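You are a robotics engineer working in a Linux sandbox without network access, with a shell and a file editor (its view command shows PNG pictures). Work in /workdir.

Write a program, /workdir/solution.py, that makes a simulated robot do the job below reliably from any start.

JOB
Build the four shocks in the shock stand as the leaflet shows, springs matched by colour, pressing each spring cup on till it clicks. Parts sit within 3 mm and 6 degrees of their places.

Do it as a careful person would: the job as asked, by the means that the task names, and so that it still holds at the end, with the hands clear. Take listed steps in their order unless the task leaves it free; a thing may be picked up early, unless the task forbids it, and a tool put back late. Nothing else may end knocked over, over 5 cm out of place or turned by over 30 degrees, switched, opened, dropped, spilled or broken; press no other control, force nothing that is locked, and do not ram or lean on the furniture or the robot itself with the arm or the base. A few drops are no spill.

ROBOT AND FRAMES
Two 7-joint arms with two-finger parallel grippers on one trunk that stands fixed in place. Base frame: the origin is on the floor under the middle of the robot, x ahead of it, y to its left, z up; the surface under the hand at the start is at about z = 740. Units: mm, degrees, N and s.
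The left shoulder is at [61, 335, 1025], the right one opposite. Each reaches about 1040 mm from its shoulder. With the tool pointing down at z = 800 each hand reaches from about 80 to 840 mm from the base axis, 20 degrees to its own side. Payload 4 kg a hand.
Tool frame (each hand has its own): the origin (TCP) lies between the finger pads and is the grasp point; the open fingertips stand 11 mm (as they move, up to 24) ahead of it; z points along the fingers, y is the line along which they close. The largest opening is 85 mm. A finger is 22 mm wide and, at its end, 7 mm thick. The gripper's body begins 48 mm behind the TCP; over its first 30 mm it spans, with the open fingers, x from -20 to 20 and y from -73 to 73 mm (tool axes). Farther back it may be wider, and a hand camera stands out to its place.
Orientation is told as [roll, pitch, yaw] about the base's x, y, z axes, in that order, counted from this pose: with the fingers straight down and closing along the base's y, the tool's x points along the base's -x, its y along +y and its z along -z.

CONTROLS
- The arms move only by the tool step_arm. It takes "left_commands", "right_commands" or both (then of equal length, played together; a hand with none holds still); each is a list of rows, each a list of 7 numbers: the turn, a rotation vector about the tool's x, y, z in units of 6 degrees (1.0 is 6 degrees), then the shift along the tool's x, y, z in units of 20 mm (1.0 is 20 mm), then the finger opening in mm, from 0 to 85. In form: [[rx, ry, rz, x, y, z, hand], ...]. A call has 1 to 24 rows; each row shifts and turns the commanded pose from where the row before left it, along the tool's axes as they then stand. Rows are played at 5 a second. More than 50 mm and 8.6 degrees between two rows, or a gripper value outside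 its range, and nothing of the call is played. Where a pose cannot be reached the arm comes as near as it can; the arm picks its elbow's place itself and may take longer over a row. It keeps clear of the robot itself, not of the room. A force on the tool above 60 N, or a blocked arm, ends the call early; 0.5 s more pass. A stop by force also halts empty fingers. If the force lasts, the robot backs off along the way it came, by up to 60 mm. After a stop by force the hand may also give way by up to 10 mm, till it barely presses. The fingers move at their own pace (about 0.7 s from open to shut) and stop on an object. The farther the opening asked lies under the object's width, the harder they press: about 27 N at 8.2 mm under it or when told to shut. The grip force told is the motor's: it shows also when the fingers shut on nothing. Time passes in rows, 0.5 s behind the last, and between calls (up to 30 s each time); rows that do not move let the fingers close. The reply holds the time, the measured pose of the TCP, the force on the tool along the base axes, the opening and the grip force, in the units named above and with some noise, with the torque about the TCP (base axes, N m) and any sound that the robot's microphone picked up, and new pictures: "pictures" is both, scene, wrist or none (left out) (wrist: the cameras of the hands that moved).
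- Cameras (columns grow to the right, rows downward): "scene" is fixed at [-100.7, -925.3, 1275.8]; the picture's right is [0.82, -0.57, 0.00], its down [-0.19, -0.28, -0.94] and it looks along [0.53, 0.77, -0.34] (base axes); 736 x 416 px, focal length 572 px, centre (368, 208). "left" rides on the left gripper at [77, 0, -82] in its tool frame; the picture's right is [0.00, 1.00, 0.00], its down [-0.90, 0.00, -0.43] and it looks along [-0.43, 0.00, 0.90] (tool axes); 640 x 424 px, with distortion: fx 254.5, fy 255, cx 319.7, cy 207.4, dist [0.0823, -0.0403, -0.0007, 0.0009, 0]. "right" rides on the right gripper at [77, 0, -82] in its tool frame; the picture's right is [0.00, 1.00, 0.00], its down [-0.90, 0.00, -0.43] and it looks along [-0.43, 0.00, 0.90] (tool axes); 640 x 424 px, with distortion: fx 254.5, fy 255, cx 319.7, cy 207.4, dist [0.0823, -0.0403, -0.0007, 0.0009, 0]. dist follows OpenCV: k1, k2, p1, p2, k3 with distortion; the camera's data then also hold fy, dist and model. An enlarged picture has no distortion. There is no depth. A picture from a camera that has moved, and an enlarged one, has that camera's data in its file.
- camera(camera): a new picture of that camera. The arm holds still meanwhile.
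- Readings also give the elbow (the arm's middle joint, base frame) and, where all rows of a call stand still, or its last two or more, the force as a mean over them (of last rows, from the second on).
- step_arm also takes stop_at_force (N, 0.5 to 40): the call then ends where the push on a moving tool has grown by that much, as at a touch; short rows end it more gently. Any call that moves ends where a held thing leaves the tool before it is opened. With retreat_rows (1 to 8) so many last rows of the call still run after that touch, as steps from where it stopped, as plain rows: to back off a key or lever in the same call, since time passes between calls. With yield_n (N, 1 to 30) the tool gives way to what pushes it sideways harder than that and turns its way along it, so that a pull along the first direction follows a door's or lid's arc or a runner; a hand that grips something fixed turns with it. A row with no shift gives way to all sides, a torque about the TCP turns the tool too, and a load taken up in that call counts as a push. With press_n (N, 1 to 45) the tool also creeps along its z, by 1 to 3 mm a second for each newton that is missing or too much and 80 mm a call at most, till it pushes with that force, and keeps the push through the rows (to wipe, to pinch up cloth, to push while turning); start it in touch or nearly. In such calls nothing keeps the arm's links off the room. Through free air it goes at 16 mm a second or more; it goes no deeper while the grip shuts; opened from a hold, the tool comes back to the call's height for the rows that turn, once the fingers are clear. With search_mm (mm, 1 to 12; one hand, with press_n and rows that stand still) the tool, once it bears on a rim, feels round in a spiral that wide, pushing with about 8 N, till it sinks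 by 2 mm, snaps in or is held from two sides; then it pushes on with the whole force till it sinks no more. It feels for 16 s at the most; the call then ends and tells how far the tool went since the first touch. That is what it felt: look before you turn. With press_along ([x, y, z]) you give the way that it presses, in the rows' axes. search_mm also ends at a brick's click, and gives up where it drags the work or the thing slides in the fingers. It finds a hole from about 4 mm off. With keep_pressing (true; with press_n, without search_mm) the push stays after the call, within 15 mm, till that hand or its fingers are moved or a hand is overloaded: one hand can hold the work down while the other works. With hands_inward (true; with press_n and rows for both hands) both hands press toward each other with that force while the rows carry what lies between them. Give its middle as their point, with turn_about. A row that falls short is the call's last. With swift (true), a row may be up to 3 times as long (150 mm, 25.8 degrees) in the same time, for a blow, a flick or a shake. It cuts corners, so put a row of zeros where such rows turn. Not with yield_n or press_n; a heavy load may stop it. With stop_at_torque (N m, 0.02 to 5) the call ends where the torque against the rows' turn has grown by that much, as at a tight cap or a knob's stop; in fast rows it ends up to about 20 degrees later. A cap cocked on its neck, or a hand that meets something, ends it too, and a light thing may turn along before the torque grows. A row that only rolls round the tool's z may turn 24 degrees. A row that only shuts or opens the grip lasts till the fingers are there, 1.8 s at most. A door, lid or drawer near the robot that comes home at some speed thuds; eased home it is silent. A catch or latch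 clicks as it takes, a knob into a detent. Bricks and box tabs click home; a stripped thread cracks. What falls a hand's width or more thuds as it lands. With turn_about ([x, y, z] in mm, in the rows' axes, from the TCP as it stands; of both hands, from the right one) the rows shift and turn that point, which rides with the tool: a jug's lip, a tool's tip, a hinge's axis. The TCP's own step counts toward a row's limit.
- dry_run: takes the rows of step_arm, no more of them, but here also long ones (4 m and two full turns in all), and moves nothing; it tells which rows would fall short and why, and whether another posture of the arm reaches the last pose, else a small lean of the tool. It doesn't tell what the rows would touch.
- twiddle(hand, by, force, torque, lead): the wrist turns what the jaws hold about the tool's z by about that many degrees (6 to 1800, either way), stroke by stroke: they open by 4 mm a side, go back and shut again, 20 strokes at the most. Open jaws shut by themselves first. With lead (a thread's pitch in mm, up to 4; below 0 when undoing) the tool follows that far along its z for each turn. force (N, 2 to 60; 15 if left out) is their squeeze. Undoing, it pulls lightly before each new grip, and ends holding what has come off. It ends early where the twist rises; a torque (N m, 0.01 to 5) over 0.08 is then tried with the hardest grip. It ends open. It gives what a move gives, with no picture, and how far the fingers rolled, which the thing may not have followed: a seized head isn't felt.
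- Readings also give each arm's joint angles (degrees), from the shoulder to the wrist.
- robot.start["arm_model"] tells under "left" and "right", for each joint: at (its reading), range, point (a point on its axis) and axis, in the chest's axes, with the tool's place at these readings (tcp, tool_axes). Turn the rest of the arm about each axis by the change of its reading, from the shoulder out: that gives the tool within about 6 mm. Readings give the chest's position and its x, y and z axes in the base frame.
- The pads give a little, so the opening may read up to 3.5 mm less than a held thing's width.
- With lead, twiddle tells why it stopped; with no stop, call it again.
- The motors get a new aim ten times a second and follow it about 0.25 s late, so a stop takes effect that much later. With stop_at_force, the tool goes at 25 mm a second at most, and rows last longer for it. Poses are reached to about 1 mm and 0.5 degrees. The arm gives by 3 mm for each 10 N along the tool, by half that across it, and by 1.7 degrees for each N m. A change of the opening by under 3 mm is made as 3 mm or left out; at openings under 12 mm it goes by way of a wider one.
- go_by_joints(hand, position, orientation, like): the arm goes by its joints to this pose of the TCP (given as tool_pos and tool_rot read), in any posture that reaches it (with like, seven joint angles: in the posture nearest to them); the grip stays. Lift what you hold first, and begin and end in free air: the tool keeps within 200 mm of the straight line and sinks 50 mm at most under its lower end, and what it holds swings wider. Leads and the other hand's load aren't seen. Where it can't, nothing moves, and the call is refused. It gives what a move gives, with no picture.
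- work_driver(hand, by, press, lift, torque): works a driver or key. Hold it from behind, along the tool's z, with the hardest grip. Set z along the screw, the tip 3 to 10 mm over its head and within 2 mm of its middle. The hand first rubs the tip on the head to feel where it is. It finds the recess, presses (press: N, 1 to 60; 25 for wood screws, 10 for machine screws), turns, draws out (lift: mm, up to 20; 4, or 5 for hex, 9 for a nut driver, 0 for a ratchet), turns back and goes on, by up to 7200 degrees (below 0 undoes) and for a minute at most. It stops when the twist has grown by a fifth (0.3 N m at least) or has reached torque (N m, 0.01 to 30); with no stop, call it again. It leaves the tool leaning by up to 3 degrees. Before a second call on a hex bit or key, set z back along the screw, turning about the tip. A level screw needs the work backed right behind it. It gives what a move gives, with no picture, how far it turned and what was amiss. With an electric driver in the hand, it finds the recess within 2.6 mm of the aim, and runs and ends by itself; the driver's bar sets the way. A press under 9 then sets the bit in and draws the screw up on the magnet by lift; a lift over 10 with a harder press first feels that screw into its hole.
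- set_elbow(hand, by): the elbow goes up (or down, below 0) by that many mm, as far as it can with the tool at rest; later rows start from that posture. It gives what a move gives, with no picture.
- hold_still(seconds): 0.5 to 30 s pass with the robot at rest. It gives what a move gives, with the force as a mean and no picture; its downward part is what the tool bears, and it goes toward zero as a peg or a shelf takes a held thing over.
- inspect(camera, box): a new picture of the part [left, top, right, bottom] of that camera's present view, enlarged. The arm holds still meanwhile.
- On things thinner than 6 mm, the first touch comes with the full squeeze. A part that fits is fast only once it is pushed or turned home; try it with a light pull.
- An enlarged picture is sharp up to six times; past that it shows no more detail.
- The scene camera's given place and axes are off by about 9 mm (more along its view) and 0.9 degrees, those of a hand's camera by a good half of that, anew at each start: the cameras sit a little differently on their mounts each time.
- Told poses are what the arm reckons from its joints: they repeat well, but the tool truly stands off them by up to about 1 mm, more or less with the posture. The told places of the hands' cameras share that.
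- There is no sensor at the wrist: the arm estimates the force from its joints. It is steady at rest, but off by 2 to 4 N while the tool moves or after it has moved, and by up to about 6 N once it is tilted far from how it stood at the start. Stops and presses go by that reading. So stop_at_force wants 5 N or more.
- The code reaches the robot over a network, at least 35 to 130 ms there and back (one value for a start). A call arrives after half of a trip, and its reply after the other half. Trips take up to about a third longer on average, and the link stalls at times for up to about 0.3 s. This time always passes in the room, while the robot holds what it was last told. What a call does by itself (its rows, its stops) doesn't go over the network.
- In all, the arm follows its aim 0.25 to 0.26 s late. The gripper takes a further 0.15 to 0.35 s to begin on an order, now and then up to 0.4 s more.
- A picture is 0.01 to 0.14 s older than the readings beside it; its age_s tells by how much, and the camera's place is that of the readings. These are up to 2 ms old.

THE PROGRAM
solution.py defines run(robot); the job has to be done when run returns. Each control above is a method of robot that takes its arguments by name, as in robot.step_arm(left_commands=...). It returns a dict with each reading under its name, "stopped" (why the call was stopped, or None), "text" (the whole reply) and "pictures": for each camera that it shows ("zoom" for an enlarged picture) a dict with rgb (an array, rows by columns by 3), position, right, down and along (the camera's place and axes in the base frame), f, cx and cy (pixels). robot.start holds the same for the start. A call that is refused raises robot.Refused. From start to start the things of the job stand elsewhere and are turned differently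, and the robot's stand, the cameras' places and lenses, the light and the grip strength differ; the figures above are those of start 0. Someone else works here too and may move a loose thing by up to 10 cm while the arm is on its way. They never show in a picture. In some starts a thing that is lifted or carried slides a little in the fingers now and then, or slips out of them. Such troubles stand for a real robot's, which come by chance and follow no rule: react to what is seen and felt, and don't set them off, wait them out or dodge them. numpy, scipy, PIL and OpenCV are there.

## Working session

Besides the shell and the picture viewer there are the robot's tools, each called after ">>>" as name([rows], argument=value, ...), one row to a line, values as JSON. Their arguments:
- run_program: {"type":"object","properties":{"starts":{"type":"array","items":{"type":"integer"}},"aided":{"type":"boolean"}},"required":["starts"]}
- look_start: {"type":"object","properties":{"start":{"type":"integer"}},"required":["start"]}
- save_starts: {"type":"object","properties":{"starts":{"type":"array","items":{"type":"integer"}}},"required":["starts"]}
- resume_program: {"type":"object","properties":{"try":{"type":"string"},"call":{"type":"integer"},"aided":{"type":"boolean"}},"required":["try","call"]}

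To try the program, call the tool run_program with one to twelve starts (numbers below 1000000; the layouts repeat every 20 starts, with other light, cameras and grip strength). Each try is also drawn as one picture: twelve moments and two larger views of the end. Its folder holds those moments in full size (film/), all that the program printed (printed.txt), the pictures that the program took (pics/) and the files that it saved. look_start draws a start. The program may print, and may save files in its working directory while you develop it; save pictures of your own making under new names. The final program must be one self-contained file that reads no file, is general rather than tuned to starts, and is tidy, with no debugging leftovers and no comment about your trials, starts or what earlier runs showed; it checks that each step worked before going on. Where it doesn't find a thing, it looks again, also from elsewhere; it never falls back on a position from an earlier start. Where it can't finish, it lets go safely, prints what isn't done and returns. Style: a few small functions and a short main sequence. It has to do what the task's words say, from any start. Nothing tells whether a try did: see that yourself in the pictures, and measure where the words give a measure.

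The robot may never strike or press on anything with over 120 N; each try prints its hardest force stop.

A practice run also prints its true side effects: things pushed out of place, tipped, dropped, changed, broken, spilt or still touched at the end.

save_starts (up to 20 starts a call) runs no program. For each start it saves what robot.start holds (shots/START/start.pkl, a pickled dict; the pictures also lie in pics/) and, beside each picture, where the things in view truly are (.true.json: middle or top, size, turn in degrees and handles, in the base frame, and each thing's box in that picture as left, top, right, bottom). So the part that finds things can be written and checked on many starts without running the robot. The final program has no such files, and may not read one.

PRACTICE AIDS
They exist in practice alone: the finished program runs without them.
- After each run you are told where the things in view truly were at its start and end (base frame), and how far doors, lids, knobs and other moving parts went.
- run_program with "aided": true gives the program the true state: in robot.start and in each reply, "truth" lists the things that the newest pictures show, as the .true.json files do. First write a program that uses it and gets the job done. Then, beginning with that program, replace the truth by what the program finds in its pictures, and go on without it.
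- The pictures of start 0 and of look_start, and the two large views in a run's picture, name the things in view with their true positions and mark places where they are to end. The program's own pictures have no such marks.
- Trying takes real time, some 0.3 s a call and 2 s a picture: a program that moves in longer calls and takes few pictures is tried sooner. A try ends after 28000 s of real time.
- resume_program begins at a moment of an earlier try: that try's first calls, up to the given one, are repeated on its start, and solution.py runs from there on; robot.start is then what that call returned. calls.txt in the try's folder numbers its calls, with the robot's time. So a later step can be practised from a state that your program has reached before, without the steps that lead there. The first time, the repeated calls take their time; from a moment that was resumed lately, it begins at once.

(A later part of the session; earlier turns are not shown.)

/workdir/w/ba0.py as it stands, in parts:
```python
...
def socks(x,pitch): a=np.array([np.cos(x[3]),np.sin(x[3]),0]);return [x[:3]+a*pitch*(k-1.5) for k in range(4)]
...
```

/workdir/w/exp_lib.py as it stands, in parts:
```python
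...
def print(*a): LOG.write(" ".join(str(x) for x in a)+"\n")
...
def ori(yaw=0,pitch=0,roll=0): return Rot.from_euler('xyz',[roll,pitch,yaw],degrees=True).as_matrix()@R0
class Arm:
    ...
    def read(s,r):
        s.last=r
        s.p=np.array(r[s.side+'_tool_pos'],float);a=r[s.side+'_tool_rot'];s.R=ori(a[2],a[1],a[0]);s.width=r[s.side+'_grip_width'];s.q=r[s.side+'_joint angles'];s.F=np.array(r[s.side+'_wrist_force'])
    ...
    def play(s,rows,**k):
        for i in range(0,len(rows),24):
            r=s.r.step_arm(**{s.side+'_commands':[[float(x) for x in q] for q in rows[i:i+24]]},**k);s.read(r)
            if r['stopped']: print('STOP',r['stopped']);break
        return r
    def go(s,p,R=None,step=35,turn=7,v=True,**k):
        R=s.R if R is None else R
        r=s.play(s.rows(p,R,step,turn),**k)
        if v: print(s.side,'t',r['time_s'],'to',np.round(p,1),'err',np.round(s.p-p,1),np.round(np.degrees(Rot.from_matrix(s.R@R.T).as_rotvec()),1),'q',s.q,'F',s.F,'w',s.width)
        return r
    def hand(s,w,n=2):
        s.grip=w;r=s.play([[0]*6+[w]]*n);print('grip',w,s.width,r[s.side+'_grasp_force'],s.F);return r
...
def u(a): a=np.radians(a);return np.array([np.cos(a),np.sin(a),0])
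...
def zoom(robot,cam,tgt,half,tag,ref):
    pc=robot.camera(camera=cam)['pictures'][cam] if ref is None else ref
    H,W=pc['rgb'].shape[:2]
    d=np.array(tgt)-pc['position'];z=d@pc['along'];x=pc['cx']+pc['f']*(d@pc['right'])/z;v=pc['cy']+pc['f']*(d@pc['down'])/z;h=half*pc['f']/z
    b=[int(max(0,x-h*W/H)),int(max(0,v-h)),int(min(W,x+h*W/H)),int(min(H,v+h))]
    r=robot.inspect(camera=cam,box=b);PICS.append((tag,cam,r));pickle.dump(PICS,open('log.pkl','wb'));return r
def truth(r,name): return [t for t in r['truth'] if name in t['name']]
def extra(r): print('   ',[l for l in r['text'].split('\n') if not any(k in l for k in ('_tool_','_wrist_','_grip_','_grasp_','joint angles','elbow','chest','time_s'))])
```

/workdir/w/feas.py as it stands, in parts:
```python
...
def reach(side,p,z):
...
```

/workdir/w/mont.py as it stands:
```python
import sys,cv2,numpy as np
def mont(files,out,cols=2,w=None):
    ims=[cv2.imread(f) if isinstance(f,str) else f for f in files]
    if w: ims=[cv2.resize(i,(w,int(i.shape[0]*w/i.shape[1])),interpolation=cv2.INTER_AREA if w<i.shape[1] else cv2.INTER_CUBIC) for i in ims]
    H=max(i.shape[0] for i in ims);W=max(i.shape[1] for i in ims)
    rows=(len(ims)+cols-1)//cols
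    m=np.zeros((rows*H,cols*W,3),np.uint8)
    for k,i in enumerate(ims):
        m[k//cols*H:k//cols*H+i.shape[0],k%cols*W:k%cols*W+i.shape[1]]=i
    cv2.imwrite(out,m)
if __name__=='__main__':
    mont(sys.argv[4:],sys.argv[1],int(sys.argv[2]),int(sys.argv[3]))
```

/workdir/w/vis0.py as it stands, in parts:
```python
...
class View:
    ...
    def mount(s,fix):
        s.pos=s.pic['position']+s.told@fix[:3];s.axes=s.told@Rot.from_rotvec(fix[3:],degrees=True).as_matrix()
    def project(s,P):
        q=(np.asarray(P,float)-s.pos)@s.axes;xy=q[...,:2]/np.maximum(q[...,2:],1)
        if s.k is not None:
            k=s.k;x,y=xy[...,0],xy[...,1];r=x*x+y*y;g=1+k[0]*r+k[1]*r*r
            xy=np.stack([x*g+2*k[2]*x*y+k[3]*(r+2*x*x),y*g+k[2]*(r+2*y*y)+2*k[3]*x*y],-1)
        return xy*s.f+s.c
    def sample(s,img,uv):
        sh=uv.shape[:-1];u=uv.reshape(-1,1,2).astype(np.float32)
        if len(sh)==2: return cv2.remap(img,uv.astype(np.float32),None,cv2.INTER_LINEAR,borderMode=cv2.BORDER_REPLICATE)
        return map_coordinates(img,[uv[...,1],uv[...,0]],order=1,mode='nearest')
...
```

View /workdir/w/a.png

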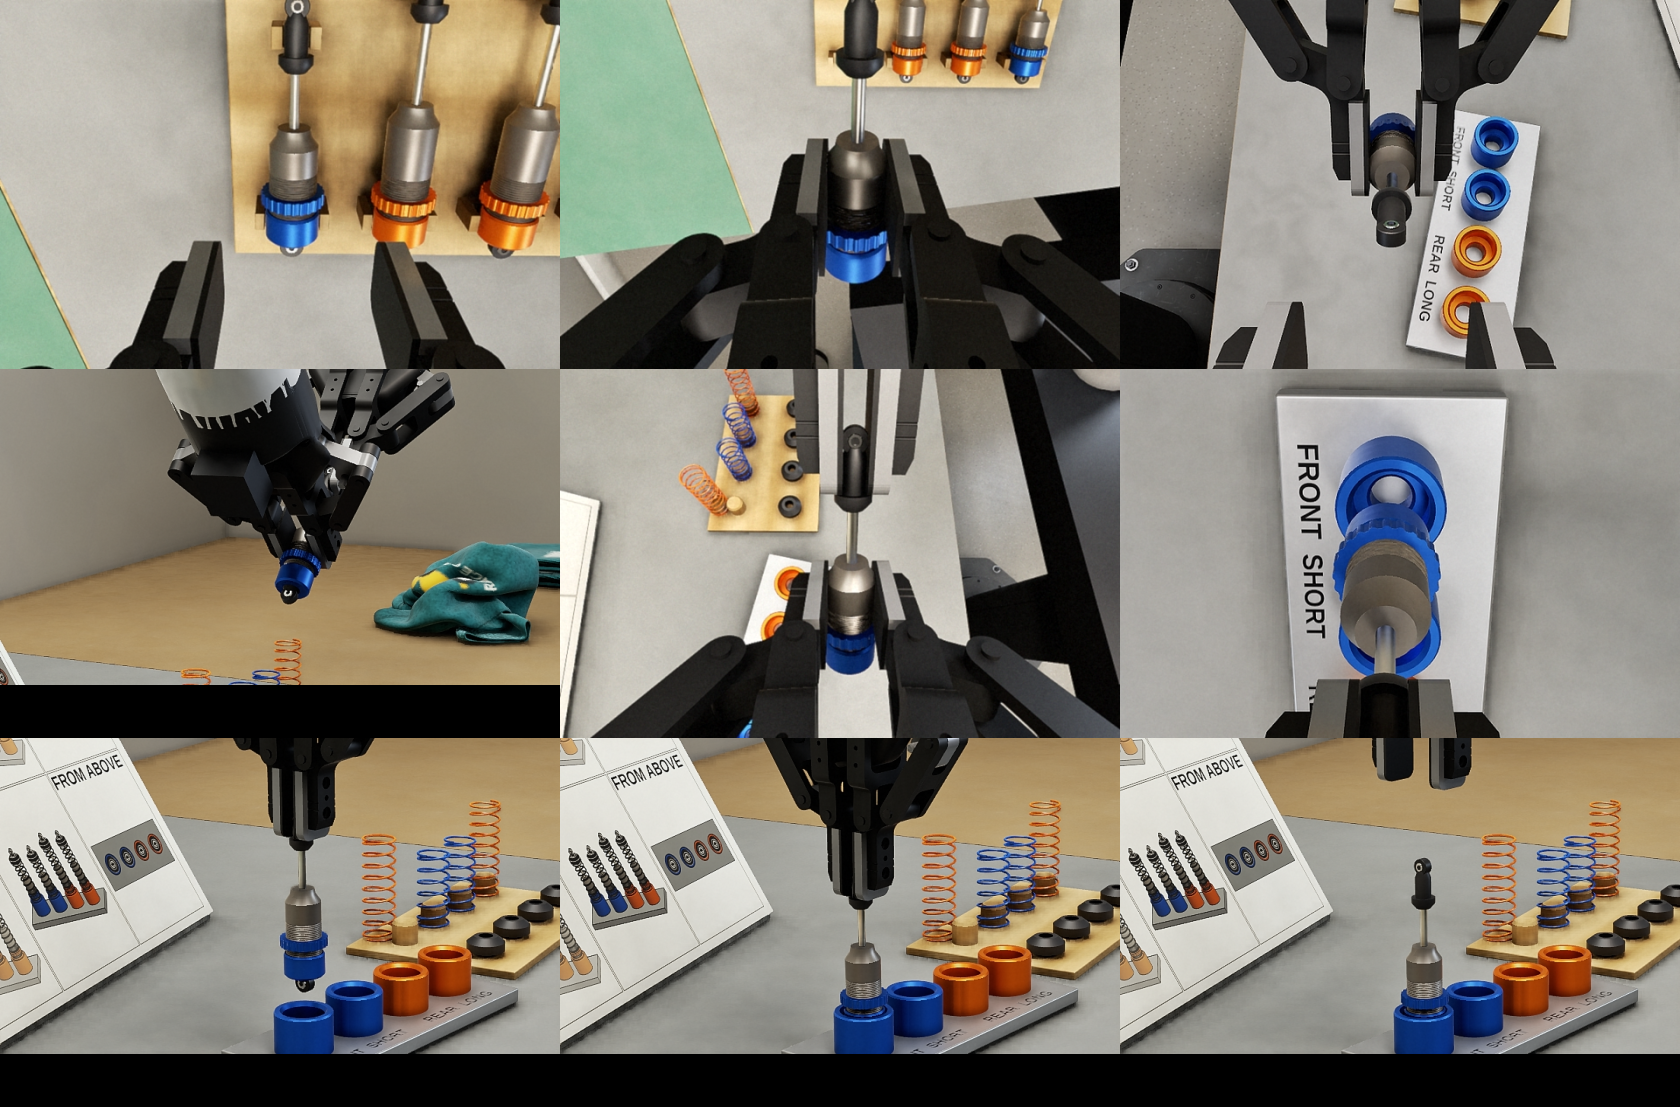

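```bash
cd /workdir; cat w/exp_lib.py > solution.py; cat >> solution.py <<'E'
def run(robot):
    L=Arm(robot,'left');R=Arm(robot,'right');r=robot.camera(camera='scene');SC=r['pictures']['scene']
    st=truth(r,'stand')[0];row=u(st['yaw']);socks=[np.array(st['centre'][:2]+[774])+row*44*(k-1.5) for k in range(4)]
    L.grip=45;L.go([400,400,1000],ori(90))
    sp=[truth(r,'short coil')[0],truth(r,'long coil')[0]];cups=truth(r,'cup')
    def show(r): print([(t['name'][:8],t['centre'],t['tilt'],t['yaw']) for t in r['truth'] if t['centre'][2]>790 and 'leaf' not in t['name']])
    y=st['yaw']
    for k,s,off in ((0,sp[0],0),(2,sp[1],2.0)):
        n=s['size'][2];top=np.array(s['centre'])+Z*n/2;R.grip=40
        R.go(top+Z*130,ori(y));R.go(top+Z*40,ori(y));R.go(top,ori(y),step=10);R.hand(0);R.go(top+Z*30,step=10);R.go(top+Z*170);zoom(robot,'right',R.p-Z*40,50,'held',None)
        P=socks[k]*[1,1,0]+Z*(752+n+54+n+8)+[off,0,0]
        R.go(P+Z*20,ori(y));R.go(P,ori(y));R.go(P,ori(y));zoom(robot,'right',P-Z*n,50,'over',None)
        r=R.go(P*[1,1,0]+Z*(752+28+n),ori(y),step=5,stop_at_force=8);extra(r);print('spring bottom s',R.p[2]-n-752)
        r=zoom(robot,'scene',socks[k]+Z*60,70,'in',SC);show(r)
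        R.hand(36);R.go(R.p+Z*70,step=20);r=zoom(robot,'scene',socks[k]+Z*60,70,'in',SC);show(r)
        R.go(R.p*[1,1,0]+Z*960)
    for k,s,n,off in ((0,cups[0],108,0),(2,cups[1],126,1.5)):
        G=np.array(s['centre'])*[1,1,0]+Z*771.5;R.grip=40
        R.go(G+Z*170,ori(y));R.go(G+Z*20,ori(y));R.go(G,ori(y),step=8);R.hand(0);R.go(G+Z*20,step=10);R.go(G+Z*170);zoom(robot,'right',R.p-Z*15,30,'held',None)
        P=socks[k]*[1,1,0]+Z*(752+n+25.5+6)+[off,0,0]
        R.go(P+Z*20,ori(y));R.go(P,ori(y));R.go(P,ori(y));zoom(robot,'right',P-Z*30,35,'over',None)
        r=R.go(P-Z*36,ori(y),step=4,stop_at_force=6);extra(r);print('cup bottom s',R.p[2]-25.5-752)
        r=zoom(robot,'scene',socks[k]+Z*(n-30),40,'in',SC);show(r)
        for i in range(12):
            r=R.play([[0,0,0,0,0,1.5/20,0],[0]*7,[0]*7]);print('cup bottom s',round(R.p[2]-25.5-752,1),R.F);extra(r)
            if R.F[2]>32 or 'click' in r['text']:break
        r=zoom(robot,'scene',socks[k]+Z*(n-30),40,'in',SC);show(r)
        R.hand(38);R.go(R.p+Z*70,step=20);r=zoom(robot,'scene',socks[k]+Z*60,70,'in',SC);show(r)
        R.go(R.p*[1,1,0]+Z*960)
E
cat > w/last.sh <<'E'
d=$(ls -d runs/* | tail -1)
python3 -c "
import pickle,sys;sys.path.insert(0,'w');from mont import mont
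L=pickle.load(open('$d/log.pkl','rb'))
mont([l[2]['pictures']['zoom']['rgb'][:,:,::-1] for l in L[$1]],'w/a.png',${2:-4},${3:-460})"
E
```

```text
(no output)
```

>>> resume_program(try="runs/004_start2", call=79, aided=true)

```text
start 2: the program ran to its end; ended at 199 s after 104 calls; force stops 0; side effects: none; picture: runs/005_start2/film.png
truly, at the start (base frame, mm): shock stand middle [493.0, 53.0, 757.0], turned -101.0 degrees; short shock absorber middle [522.0, 406.0, 764.0], turned 80.0 degrees; long shock absorber middle [523.0, 359.0, 764.0], turned 80.0 degrees; long shock absorber middle [515.0, 313.0, 764.0], turned 80.0 degrees; short shock absorber middle [498.0, 270.0, 764.0], turned 80.0 degrees; long coil spring middle [571.0, -103.0, 782.0], turned 70.0 degrees; short coil spring middle [550.0, -147.0, 773.0], turned -90.0 degrees; short coil spring middle [550.0, -193.0, 773.0], turned -90.0 degrees; long coil spring middle [550.0, -239.0, 782.0], turned -90.0 degrees; spring cup middle [490.0, -101.0, 752.0], turned -90.0 degrees; spring cup middle [490.0, -147.0, 752.0], turned -90.0 degrees; spring cup middle [490.0, -193.0, 752.0], turned -90.0 degrees; spring cup middle [490.0, -239.0, 752.0], turned -90.0 degrees; peg board middle [520.0, -170.0, 751.0], turned -90.0 degrees; notched board middle [520.0, 336.0, 752.0], turned -100.0 degrees; leaflet middle [778.0, 112.0, 873.0], turned -82.0 degrees
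truly, at the end (base frame, mm): shock stand middle [493.0, 53.0, 757.0], turned -101.0 degrees; short shock absorber middle [506.0, 118.0, 806.0], turned -12.0 degrees; long shock absorber middle [489.0, 32.0, 815.0], turned -13.0 degrees; long shock absorber middle [515.0, 313.0, 764.0], turned 80.0 degrees; short shock absorber middle [498.0, 270.0, 764.0], turned 80.0 degrees; long coil spring middle [489.0, 32.0, 820.0], turned 68.0 degrees; short coil spring middle [506.0, 118.0, 811.0], turned -90.0 degrees; short coil spring middle [550.0, -193.0, 773.0], turned -90.0 degrees; long coil spring middle [550.0, -239.0, 782.0], turned -90.0 degrees; spring cup middle [506.0, 118.0, 842.0], turned -96.0 degrees; spring cup middle [489.0, 32.0, 860.0], turned -98.0 degrees; spring cup middle [490.0, -193.0, 752.0], turned -90.0 degrees; spring cup middle [490.0, -239.0, 752.0], turned -90.0 degrees; notched board middle [520.0, 336.0, 752.0], turned -100.0 degrees; peg board middle [520.0, -170.0, 751.0], turned -90.0 degrees; leaflet middle [778.0, 112.0, 873.0], turned -82.0 degrees
```

```bash
cd /workdir; d=$(ls -d runs/* | tail -1); grep -v "^right t\|^left t\|joints allow.*]\"]$" $d/log.txt | cut -c1-300; sh w/last.sh :
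```

```text
grip 0 24.2 28.3 [-0.4 -1.9  0.1]
spring bottom s 31.799999999999955
[('short sh', [506.0, 118.0, 806.0], 0, -11.0), ('long sho', [489.0, 31.0, 815.0], 0, -10.0), ('short co', [507.0, 119.0, 811.0], 0, -89.0)]
grip 36 35.9 0.0 [ 0.  -2.6 -2.1]
[('short sh', [507.0, 118.0, 806.0], 0, -11.0), ('long sho', [489.0, 31.0, 815.0], 0, -10.0), ('short co', [507.0, 118.0, 811.0], 0, -89.0)]
grip 0 24.2 28.2 [ 0.2  0.  -1.2]
spring bottom s 31.0
[('short sh', [507.0, 118.0, 806.0], 0, -11.0), ('long sho', [490.0, 32.0, 815.0], 1, -12.0), ('long coi', [490.0, 33.0, 820.0], 1, 69.0), ('short co', [507.0, 118.0, 811.0], 0, -89.0)]
grip 36 35.9 0.0 [ 1.1  0.  -1. ]
[('short sh', [507.0, 118.0, 806.0], 0, -11.0), ('long sho', [489.0, 32.0, 815.0], 0, -12.0), ('long coi', [490.0, 33.0, 820.0], 0, 69.0), ('short co', [507.0, 118.0, 811.0], 0, -89.0)]
grip 0 25.7 28.0 [-0.7  0.4 -0.2]
STOP stopped in row 9 (right hand): the force on the tool changed by as much as was asked; the commanded pose now lies on the row's line, as far along as the tool got
    ["right joints allow a turn about the tool's z of: [240.0, -160.0]", "stopped in row 9 (right hand): the force on the tool changed by as much as was asked; the commanded pose now lies on the row's line, as far along as the tool got"]
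cup bottom s 84.5
[('short sh', [507.0, 119.0, 806.0], 0, -11.0), ('long sho', [489.0, 32.0, 815.0], 0, -12.0), ('long coi', [490.0, 33.0, 820.0], 0, 69.0), ('short co', [507.0, 119.0, 811.0], 0, -89.0), ('spring c', [506.0, 119.0, 843.0], 0, -90.0)]
cup bottom s 84.4 [0.9 0.3 1.4]
cup bottom s 84.4 [-0.5 -0.2  2.5]
cup bottom s 84.3 [-1.1 -1.1  5.6]
cup bottom s 84.3 [-1.3 -1.8  6.9]
cup bottom s 84.3 [-1.4 -1.8  8.2]
cup bottom s 84.3 [-1.5 -2.1  9.1]
cup bottom s 84.2 [-1.2 -2.1 10.4]
cup bottom s 83.2 [-1.8 -1.3 12.8]
    ['left_mean force: [0.52, 0.94, 0.15]', 'right_mean force: [-1.77, -1.31, 12.77]', "right joints allow a turn about the tool's z of: [240.0, -160.0]", 'heard: snap']
cup bottom s 83.2 [-1.9 -1.7 13.9]
cup bottom s 83.1 [-2.8 -1.2 16.1]
cup bottom s 81.7 [-2.  -1.9 16.3]
cup bottom s 80.1 [-1.2 -2.3 16.1]
[('short sh', [507.0, 120.0, 806.0], 2, -12.0), ('long sho', [489.0, 32.0, 815.0], 0, -12.0), ('long coi', [490.0, 33.0, 820.0], 0, 69.0), ('short co', [507.0, 120.0, 811.0], 2, -90.0), ('spring c', [507.0, 121.0, 842.0], 2, -95.0)]
grip 38 37.8 0.1 [-0.8  0.6 -2.1]
[('short sh', [506.0, 118.0, 806.0], 0, -12.0), ('long sho', [489.0, 32.0, 815.0], 0, -12.0), ('long coi', [490.0, 33.0, 820.0], 0, 69.0), ('short co', [506.0, 118.0, 811.0], 0, -90.0), ('spring c', [506.0, 118.0, 842.0], 0, -96.0)]
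grip 0 25.7 28.0 [-0.3  0.4 -1.8]
STOP stopped in row 10 (right hand): the force on the tool changed by as much as was asked; the commanded pose now lies on the row's line, as far along as the tool got
    ["right joints allow a turn about the tool's z of: [250.0, -170.0]", "stopped in row 10 (right hand): the force on the tool changed by as much as was asked; the commanded pose now lies on the row's line, as far along as the tool got"]
cup bottom s 102.29999999999995
[('short sh', [506.0, 118.0, 806.0], 0, -12.0), ('long sho', [489.0, 32.0, 815.0], 0, -12.0), ('long coi', [490.0, 33.0, 820.0], 0, 69.0), ('short co', [506.0, 118.0, 811.0], 0, -90.0), ('spring c', [506.0, 118.0, 842.0], 0, -96.0), ('spring c', [490.0, 33.0, 861.0], 1, -90.0)]
cup bottom s 102.1 [-1.2 -0.8  2.6]
cup bottom s 102.1 [-1.6 -0.5  4. ]
cup bottom s 102.1 [-1.6 -0.8  5.1]
cup bottom s 102.0 [-0.8 -0.8  7.8]
cup bottom s 102.0 [-1.1 -0.3  9.1]
cup bottom s 101.9 [-0.6 -1.1 13. ]
cup bottom s 101.1 [-2.1 -0.3 12.3]
    ['left_mean force: [-1.46, 0.36, -0.56]', 'right_mean force: [-1.59, -0.72, 13.08]', "right joints allow a turn about the tool's z of: [250.0, -170.0]", 'heard: snap']
cup bottom s 101.0 [-1.8 -0.8 15.5]
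cup bottom s 100.5 [-2.  -0.6 15.8]
cup bottom s 99.3 [-1.5 -0.5 18. ]
cup bottom s 96.7 [-1.8 -0.5 13.9]
cup bottom s 96.6 [-2.1 -0.7 15.4]
[('short sh', [506.0, 118.0, 806.0], 0, -12.0), ('long sho', [490.0, 33.0, 815.0], 1, -13.0), ('long coi', [491.0, 33.0, 820.0], 1, 68.0), ('short co', [506.0, 118.0, 811.0], 0, -90.0), ('spring c', [506.0, 118.0, 842.0], 0, -96.0), ('spring c', [491.0, 33.0, 860.0], 1, -98.0)]
grip 38 37.8 0.0 [ 0.   0.7 -3.4]
[('short sh', [506.0, 118.0, 806.0], 0, -12.0), ('long sho', [489.0, 32.0, 815.0], 0, -13.0), ('long coi', [489.0, 32.0, 820.0], 0, 68.0), ('short co', [506.0, 118.0, 811.0], 0, -90.0), ('spring c', [506.0, 118.0, 842.0], 0, -96.0), ('spring c', [489.0, 32.0, 860.0], 0, -98.0)]
```

View /workdir/w/a.png

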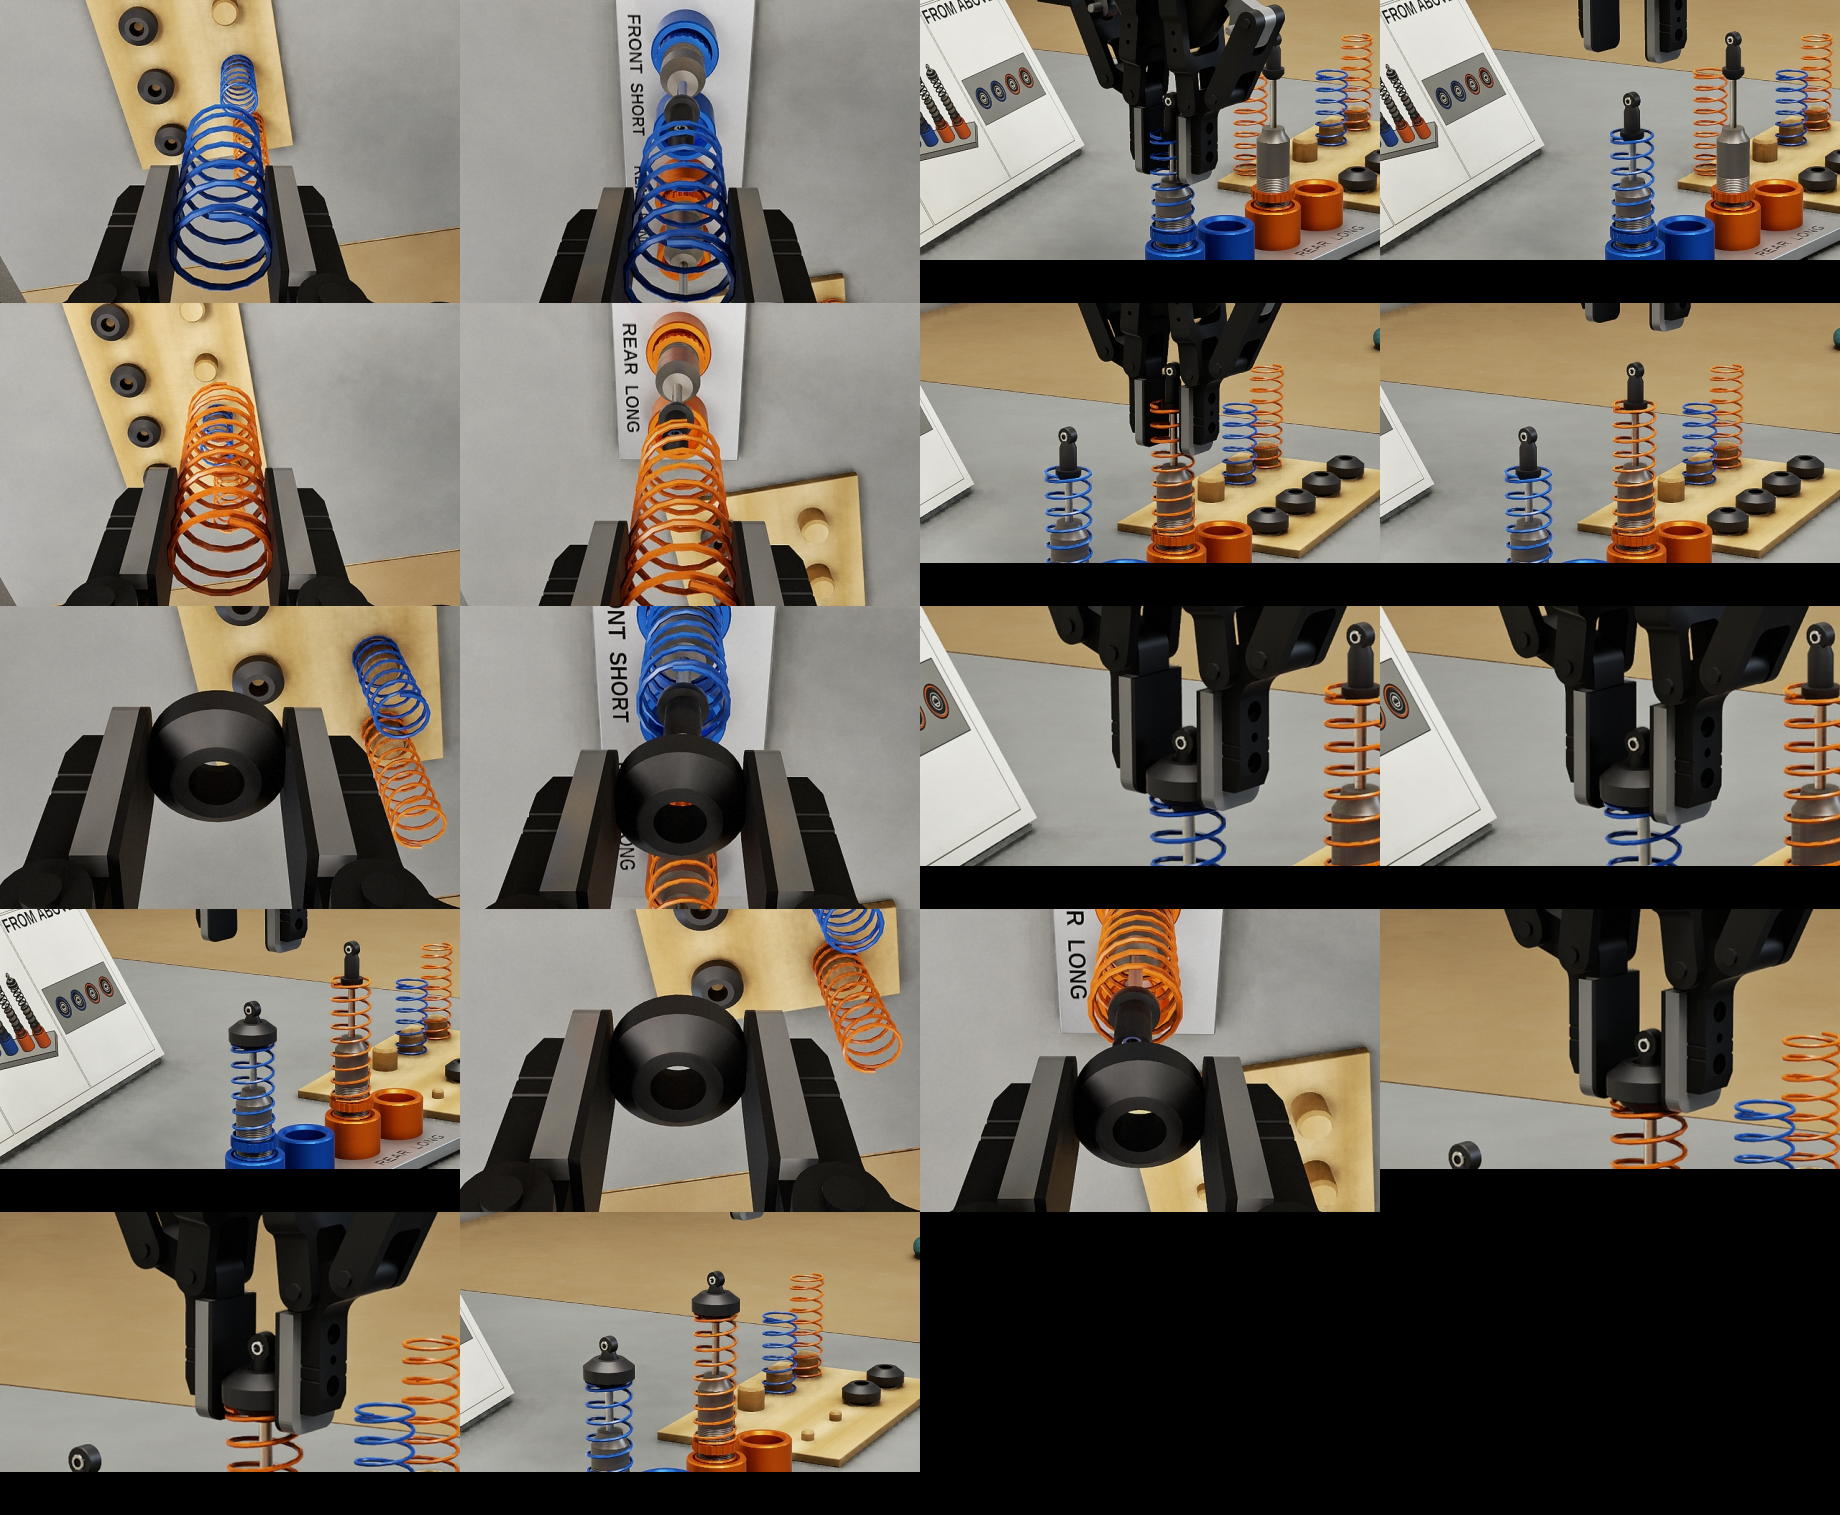

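```bash
cd /workdir; cat > w/helix.py <<'E'
import sys,pickle;sys.path.insert(0,'w')
from vis0 import *
from mont import mont
from scipy.optimize import differential_evolution,minimize
np.set_printoptions(suppress=True,precision=2)
L=pickle.load(open('runs/003_start2/log.pkl','rb'));F=pickle.load(open('w/fix3.pkl','rb'))
def helix(x,n,m=300):
    ph,N,e,h,r,hand=x[3],x[4],x[5],x[6],x[7],x[8]
    t=np.linspace(0,N,m);z=np.interp(t,[0,e,N-e,N],[.7,.7+h,n-.7-h,n-.7]);a=ph+hand*2*np.pi*t
    return x[:3]+np.c_[r*np.cos(a),r*np.sin(a),z]
ims=[]
for n,o,col,idx in((72,[550,-239,746],0,(41,39)),(54,[550,-193,746],2,(39,41))):
  for i in idx[:1]:
    v=View(L[i][4],F['right']);f=v.rgb[...,0]-v.rgb[...,1] if col==0 else v.rgb[...,2]-v.rgb[...,0]
    g=np.clip(f,0,90);g=cv2.GaussianBlur(g,(0,0),1.5)-cv2.GaussianBlur(g,(0,0),6)
    best=None
    for hand in(1,-1):
        c=lambda y:-v.sample(g,v.project(helix(np.r_[y,hand],n))).mean()
        r=differential_evolution(c,[(o[0]-2,o[0]+2),(o[1]-2,o[1]+2),(745,747),(0,6.3),(n/8.6+.3,n/8.6+1.8),(.3,1.2),(0,3),(10.7,11.5)],seed=1,popsize=25,maxiter=250,tol=1e-4)
        print(n,hand,r.fun,r.x)
        if best is None or r.fun<best[0]:best=(r.fun,np.r_[r.x,hand])
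    im=v.rgb[:,:,::-1].astype(np.uint8).copy()
    for p in v.project(helix(best[1],n)):cv2.circle(im,tuple(int(round(q)) for q in p),1,(0,255,0),-1)
    ims.append(im)
mont(ims,'w/a.png',2)
E
python3 w/helix.py
```

```text
72 1 -27.609941482543945 [ 551.   -237.03  745.      0.7     9.31    0.59    1.75   11.36]
72 -1 -13.223540306091309 [ 548.   -237.    745.41    1.76    9.35    0.73    3.     11.08]
54 1 -35.910743713378906 [ 551.28 -191.44  745.      1.27    6.58    0.49    1.93   11.31]
54 -1 -15.72533 [ 551.69 -191.34  745.      4.02    6.85    1.2     1.04   11.41]
```

View /workdir/w/a.png

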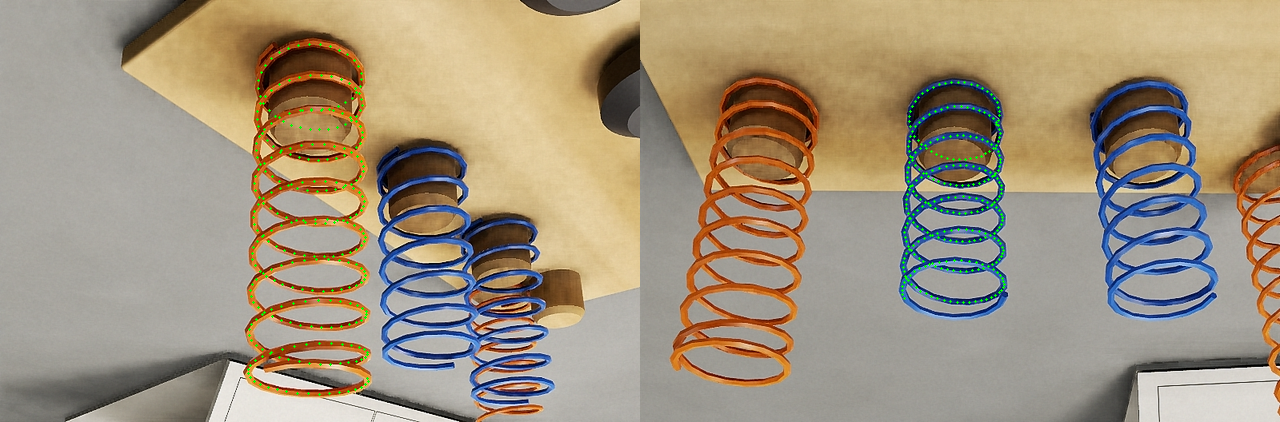

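```bash
cd /workdir; python3 - <<'E'
s=open('w/helix.py').read()
s=s[:s.index('    for hand in(1,-1)')]+'''    for N in ((9,9.5,10) if n==72 else (7,7.5,8)):
        c=lambda y:-v.sample(g,v.project(helix(np.r_[y[:4],N,y[4:],1],n))).mean()
        r=differential_evolution(c,[(o[0]-3,o[0]+3),(o[1]-3,o[1]+3),(743,749),(-3.2,6.3),(.3,1.3),(0,3),(10.7,11.6)],seed=1,popsize=30,maxiter=300,tol=1e-4,strategy='rand1bin')
        print(n,N,r.fun,r.x)
        if best is None or r.fun<best[0]:best=(r.fun,np.r_[r.x[:4],N,r.x[4:],1])
'''+s[s.index('    im=v.rgb'):]
open('w/helix.py','w').write(s)
E
python3 w/helix.py
```

```text
72 9 -27.72966194152832 [ 551.73 -236.13  744.3     1.66    0.43    1.39   11.46]
72 9.5 -27.401966094970703 [ 551.74 -236.1   744.45    0.21    0.67    1.23   11.48]
72 10 -26.955961227416992 [ 550.52 -237.66  745.34   -1.59    0.9     1.73   11.31]
54 7 -35.114070892333984 [ 552.88 -191.43  743.91    0.1     0.64    1.03   11.46]
54 7.5 -34.28718185424805 [ 550.37 -191.4   745.71    4.67    0.9     1.68   11.28]
54 8 -33.20442199707031 [ 552.98 -191.39  743.8     3.2     1.11    0.84   11.5 ]
```

```bash
cd /workdir; cat > w/unroll.py <<'E'
import sys,pickle;sys.path.insert(0,'w')
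from vis0 import *
from mont import mont
L=pickle.load(open('runs/003_start2/log.pkl','rb'));F=pickle.load(open('w/fix3.pkl','rb'))
ims=[]
for n,o,i in((72,[550.5,-237.7,745.5],41),(72,[550.5,-237.7,745.5],39),(54,[550.4,-191.5,745.6],39),(54,[550.4,-191.5,745.6],41)):
    v=View(L[i][4],F['right']);A,H=np.meshgrid(np.radians(np.arange(0,360,1.)),np.arange(76,-4,-.125))
    im=v.sample(v.rgb,v.project(np.array(o)+np.stack([11.2*np.cos(A),11.2*np.sin(A),H],-1))).astype(np.uint8)[:,:,::-1].copy()
    for z in range(0,76,5):cv2.line(im,(0,(76-z)*8),(360,(76-z)*8),(0,255,0),1);cv2.putText(im,str(z),(0,(76-z)*8),0,.4,(255,255,255))
    for a in range(0,360,90):cv2.line(im,(a,0),(a,640),(0,255,0),1)
    ims.append(im)
mont(ims,'w/a.png',4)
E
python3 w/unroll.py
```

```text
(no output)
```

View /workdir/w/a.png

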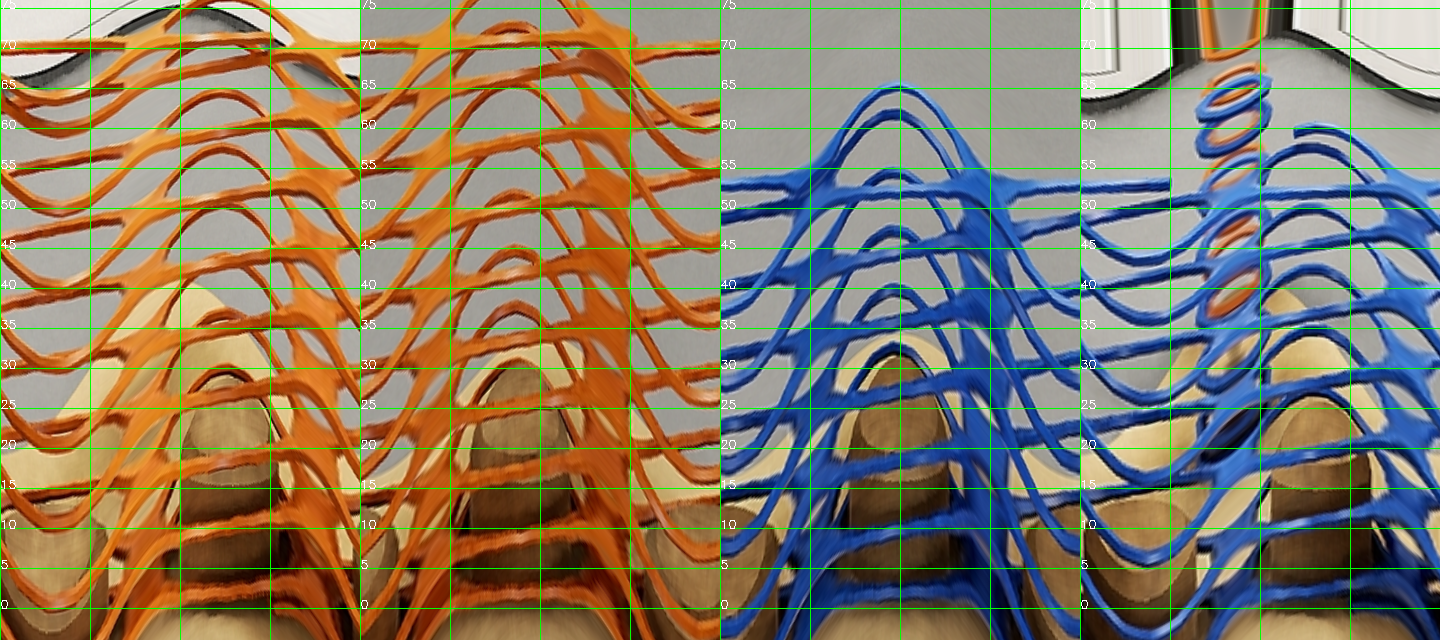

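```bash
cd /workdir; cat > w/p1.py <<'E'
"""Builds four shocks in the shock stand: shocks into their sockets, springs on, cups pressed home.

The hand cameras are calibrated on the stand, and every part is found by fitting its model to pictures.
A part is put in from above; one that lies is picked up by one hand and taken by its top by the other.
Lengths are in mm, angles in degrees.
"""
from dataclasses import dataclass, replace
from functools import lru_cache
from itertools import product

import cv2
import numpy as np
from scipy.ndimage import gaussian_filter1d
from scipy.optimize import least_squares
from scipy.spatial.transform import Rotation

X, Y, UP = np.eye(3)
HAND_DOWN = np.diag([-1.0, 1.0, -1.0])
TABLE = 740.0
SAFE = TABLE + 152.0        # whatever travels stays above this height, clear of the built shocks
WRIST = 309.5               # from the TCP back to the wrist's centre
REACH = 716.0               # from the shoulder to the wrist's centre, a little short of full stretch


class Trouble(Exception):
    """A step did not go as planned."""


# ---------------------------------------------------------------- geometry

def unit(v):
    return v / np.maximum(np.linalg.norm(v, axis=-1, keepdims=True), 1e-9)


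def turn(rotvec):
    return Rotation.from_rotvec(rotvec, degrees=True).as_matrix()


def turn_of(matrix):
    return Rotation.from_matrix(matrix).as_rotvec(degrees=True)


def angle(a, b):
    return np.degrees(np.arccos(np.clip(unit(a) @ unit(b), -1, 1)))


def swing(a, b):
    """The shortest turn that takes direction a to direction b."""
    return unit(np.cross(a, b)) * angle(a, b)


def bearing(v):
    return np.degrees(np.arctan2(v[1], v[0]))


def hand_down(yaw):
    return turn(UP * yaw) @ HAND_DOWN


def tilt_and_yaw(rot):
    tilt = swing(-UP, rot[:, 2])
    return tilt, bearing(-turn(-tilt) @ rot[:, 0])


def fingertip(opening):
    """How far the fingertips stand ahead of the TCP."""
    return np.sqrt(57.5 ** 2 - (opening / 2 - 5.5) ** 2) - 33.0


def corners(boxes):
    """The eight corners of each box, given by its middle and half sizes."""
    return boxes[:, None, 0] + boxes[:, None, 1] * np.array(list(product((-1, 1), repeat=3)))

E
cat > w/p2.py <<'E'

# ---------------------------------------------------------------- pictures

def camera_axes(picture):
    return Rotation.from_matrix(np.array([picture["right"], picture["down"], picture["along"]]).T).as_matrix()


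class View:
    """An enlarged picture with its camera, as maps of how blue, how orange and how dark each pixel is."""

    def __init__(self, picture, white, mount, fingers):
        self.told = np.array(picture["position"], float), camera_axes(picture)
        self.f, self.centre = picture["f"], np.array([picture["cx"], picture["cy"]]) - 0.5
        self.set_mount(mount)
        self.rgb = picture["rgb"]

    def set_mount(self, mount):
        """Corrects the camera's told place by a shift and a turn in its own axes."""
        pos, axes = self.told
        self.pos, self.axes = pos + axes @ mount[:3], axes @ turn(mount[3:])

    def project(self, points):
        local = (points - self.pos) @ self.axes
        return self.f * local[..., :2] / np.maximum(local[..., 2:], 1.0) + self.centre

def white_of(rgb): return np.ones(3)
E
cat > w/p3.py <<'E'

# ---------------------------------------------------------------- arms

class Arm:
    """One arm with its gripper and camera."""

    def __init__(self, robot, side):
        self.robot, self.side, self.sign = robot, side, 1 if side == "left" else -1
        start = robot.start
        self.shoulder = np.add(start["chest position"], start["arm_model"][side]["point"][1])
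        self.read(start)
        self.lens = start["pictures"][side]
        self.eye = self.rot.T @ (self.lens["position"] - self.pos), self.rot.T @ camera_axes(self.lens)
        self.white = white_of(self.lens["rgb"])
        self.mount = np.zeros(6)
        self.opening = 40.0
        self.held = None    # the part in the fingers, in tool axes

    def read(self, reply):
        self.pos = np.array(reply[self.side + "_tool_pos"], float)
        self.rot = Rotation.from_euler("xyz", reply[self.side + "_tool_rot"], degrees=True).as_matrix() @ HAND_DOWN
        self.width = reply[self.side + "_grip_width"]
        self.push = reply[self.side + "_wrist_force"][2]
        self.joints = reply[self.side + "_joint angles"]
        return reply

    def boxes(self, opening):
        """The hand as boxes in tool axes: two fingers, two linkages, the body and the camera."""
        tip, half = fingertip(opening), opening / 2
        sides = [[(0, s * (half + 6), tip - 19), (11, 6, 19)] for s in (-1, 1)]
        sides += [[(0, s * (half / 2 + 28), tip - 66), (18, 22, 28)] for s in (-1, 1)]
        camera = self.eye[0] - 12 * self.eye[1][:, 2]
        return np.array(sides + [[(0, 0, -200), (42, 46, 135)], [camera, (25, 23, 22)]], float)

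    def stretch(self, pos, rot):
        return np.linalg.norm(pos - WRIST * rot[:, 2] - self.shoulder)

    def winding(self, pos, rot):
        """The hand's turn from having its camera toward the shoulder; the wrist can't pass 0 or 360."""
        return self.sign * (tilt_and_yaw(rot)[1] - bearing(pos - self.shoulder)) % 360

    def reaches(self, pos, rot):
        return self.stretch(pos, rot) < REACH and 30 < self.winding(pos, rot) < 330

    def yaw_to(self, pos, rot):
        """The turn about the vertical that leads to a pose without winding the wrist past its stop."""
        now = self.winding(self.pos, self.rot)
        now += 360 * round((180 - self.joints[6] - now) / 360)
        around = bearing(pos - self.shoulder) - bearing(self.pos - self.shoulder)
        return self.sign * (self.winding(pos, rot) - now) + around

    def play(self, poses, **stops):
        """Passes through the poses, one to a row, and returns the last reply."""
        rows, last = [], (self.pos, self.rot)
        for pos, rot in poses:
            step = np.r_[turn_of(last[1].T @ rot) / 6, last[1].T @ (pos - last[0]) / 20, self.opening]
            rows.append(step.tolist())
            last = pos, rot
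        for first in range(0, len(rows), 24):
            reply = self.read(self.robot.step_arm(**{self.side + "_commands": rows[first:first + 24]}, **stops))
            if self.held and self.width < 4:
                self.held = None
                raise Trouble("the part left the fingers")
            if reply["stopped"]:
                break
        return reply

    def line(self, pos, rot=None, step=30.0, **stops):
        """A straight move with at most a small turn."""
        twist = np.zeros(3) if rot is None else turn_of(rot @ self.rot.T)
        count = int(max(np.linalg.norm(pos - self.pos) / step, np.linalg.norm(twist) / 6)) + 1
        shares = np.arange(1, count + 1) / count
        return self.play([(self.pos + s * (pos - self.pos), turn(s * twist) @ self.rot) for s in shares], **stops)

    def is_at(self, pos, rot):
        return np.linalg.norm(pos - self.pos) < 5 and np.linalg.norm(turn_of(rot @ self.rot.T)) < 3

    def travel(self, pos, rot):
        """A move through free air with any turn."""
        (tilt, yaw), new_tilt = tilt_and_yaw(self.rot), tilt_and_yaw(rot)[0]
        spin, lean = self.yaw_to(pos, rot), new_tilt - tilt
        count = int(max(np.linalg.norm(pos - self.pos) / 42, np.linalg.norm([*lean, spin]) / 7.8)) + 1
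        self.play([(self.pos + s * (pos - self.pos), turn(tilt + s * lean) @ hand_down(yaw + s * spin))
                   for s in np.arange(1, count + 1) / count])
        if not self.is_at(pos, rot):
            posture = [-self.sign * bearing(pos - self.shoulder), 35, 0, 85, 0, 60, 180 - self.winding(pos, rot)]
            angles = Rotation.from_matrix(rot @ HAND_DOWN).as_euler("xyz", degrees=True)
            self.read(self.robot.go_by_joints(hand=self.side, position=pos.tolist(), orientation=angles.tolist(),
                                              like=[float(q) for q in posture]))
        if not self.is_at(pos, rot):
            raise Trouble(f"the {self.side} arm fell short")

    def set_fingers(self, opening):
        self.opening = float(opening)
        self.play([(self.pos, self.rot)] * 2)

    def drawn_in(self, pos, rot):
        """The nearest place at the same height that is in reach."""
        while self.stretch(pos, rot) > REACH:
            pos = pos + 5 * unit((self.shoulder - pos) * [1, 1, 0])
        return pos

    def look(self, points):
        """An enlarged picture that covers the points, as far as the camera sees them."""
        lens = self.lens
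        local = ((points - self.pos) @ self.rot - self.eye[0]) @ self.eye[1]
        pixels = lens["f"] * local[:, :2] / np.maximum(local[:, 2:], 1.0) + [lens["cx"], lens["cy"]]
        size = np.array(lens["rgb"].shape[1::-1])
        low, high = np.clip(pixels.min(0), 0, size), np.clip(pixels.max(0), 0, size)
        half = size * max(((high - low) / size).max(), 1 / 6) / 2
        middle = np.clip((low + high) / 2, half, size - half)
        box = [int(round(v)) for v in (*(middle - half), *(middle + half))]
        reply = self.read(self.robot.inspect(camera=self.side, box=box))
        fingers = corners(self.boxes(self.width)[:4]) @ self.rot.T + self.pos
        return View(reply["pictures"]["zoom"], self.white, self.mount, fingers)

E
cat > w/dev.py <<'E'

# ---- development logging
import pickle as _pk, builtins as _b, time as _t
_LOG=open('log.txt','w',buffering=1);_VIEWS=[];_TAG=['']
def print(*a): _LOG.write(' '.join(str(x) for x in a)+'\n')
np.set_printoptions(suppress=True,precision=1,linewidth=200)
_read=Arm.read
def _r(s,reply):
    s.reply=reply;_read(s,reply)
    if reply.get('stopped') or 'heard' in reply['text']: print('     !',reply['time_s'],s.side,(reply['stopped'] or '')[:110],reply.get('heard',''))
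    return reply
Arm.read=_r
_look=Arm.look
def _l(s,points):
    v=_look(s,points);pic=dict(s.reply['pictures']['zoom']);pic['rgb']=cv2.imencode('.png',pic['rgb'])[1]
    v.index=len(_VIEWS)
    rec=dict(tag=_TAG[0],side=s.side,pic=pic,pos=s.pos,rot=s.rot,width=s.width,eye=s.eye,white=s.white,mount=s.mount,truth=s.reply.get('truth'),t=s.reply['time_s'],points=points,held=None if not s.held else dict(s.held.__dict__))
    _VIEWS.append(1)
    with open('views.pkl','ab') as f:_pk.dump(rec,f)
    return v
Arm.look=_l
_travel=Arm.travel
def _tr(s,pos,rot):
    w=s.winding(pos,rot);_travel(s,pos,rot);print('     travel',s.reply['time_s'],s.side,pos,'w%d D%d'%(w,s.stretch(pos,rot)),'q',np.round(s.joints).astype(int))
Arm.travel=_tr
E
cat w/p1.py w/p2.py w/p3.py w/dev.py > solution.py; cat >> solution.py <<'E'
def patch(c,hx,hy): return c+np.array([[a*hx,b*hy,0] for a in(-1,1) for b in(-1,1)])
def pair(arm,c,r):
    rot=hand_down(90*arm.sign);h=max(250,2.3*r);out=[]
    c=np.array([c[0],c[1],TABLE+15])
    for dx in ((40,-70) if arm.pos[0]>c[0] else (-70,40)):
        p=np.array([c[0]+dx,c[1],TABLE+h-76])-rot[:,0]*(77-.14*h)
        arm.travel(arm.drawn_in(p,rot),rot);arm.look(patch(c,1.4*r,r))
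def run(robot):
    L,R=Arm(robot,'left'),Arm(robot,'right');T=robot.camera(camera='scene')['truth']
    get=lambda n:[t for t in T if n in t['name']]
    st=get('stand')[0];S=np.array(st['centre']);row=turn(UP*st['yaw'])[:,0]
    pts=corners(np.array([[(0,0,0),(95,30,18)]]))[0]@turn(UP*st['yaw']).T+S
    def park(a): a.travel(np.array([400,420*a.sign,980.]),hand_down(90*a.sign))
    park(R)
    for arm in(L,R):
        _TAG[0]='cal';az=bearing(S-arm.shoulder)
        for w,lean in((70,0),(150,0),(230,0),(170,30)):
            rot=turn(turn(UP*az)@Y*-lean)@hand_down(az+arm.sign*w)
            p=S-rot[:,0]*35-rot[:,2]*(160+lean)
            arm.travel(arm.drawn_in(p,rot),rot);arm.look(pts)
        _TAG[0]='survey';pair(arm,[480,S[1]+260*arm.sign],160)
        if arm is L: things=get('absorber')[:1]
        else:
            sp=get('coil');cups=sorted(get('cup'),key=lambda t:-t['tilt'])
            things=[t for t in sp if t['tilt']>45]+[sp[1]]+cups[:2]
        for t in things:
            c=np.array(t['centre']);_TAG[0]='pair '+t['name'];pair(arm,c,85)
            _TAG[0]='near '+t['name']
            rot=hand_down(t['yaw']+90) if 'abs' in t['name'] else hand_down(-90 if t['tilt']>45 else -130)
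            p=np.array([c[0],c[1],t['foot_top_z'][1]+45]);arm.travel(np.array([c[0],c[1],916]),rot);arm.line(p)
            h=max(t['size'])/2+8
            arm.look(corners(np.array([[c,(h,h,13) if t['tilt']>45 else (24,24,h)]]))[0]);arm.line(np.array([c[0],c[1],916]))
        park(arm)
E
```

```text
(no output)
```

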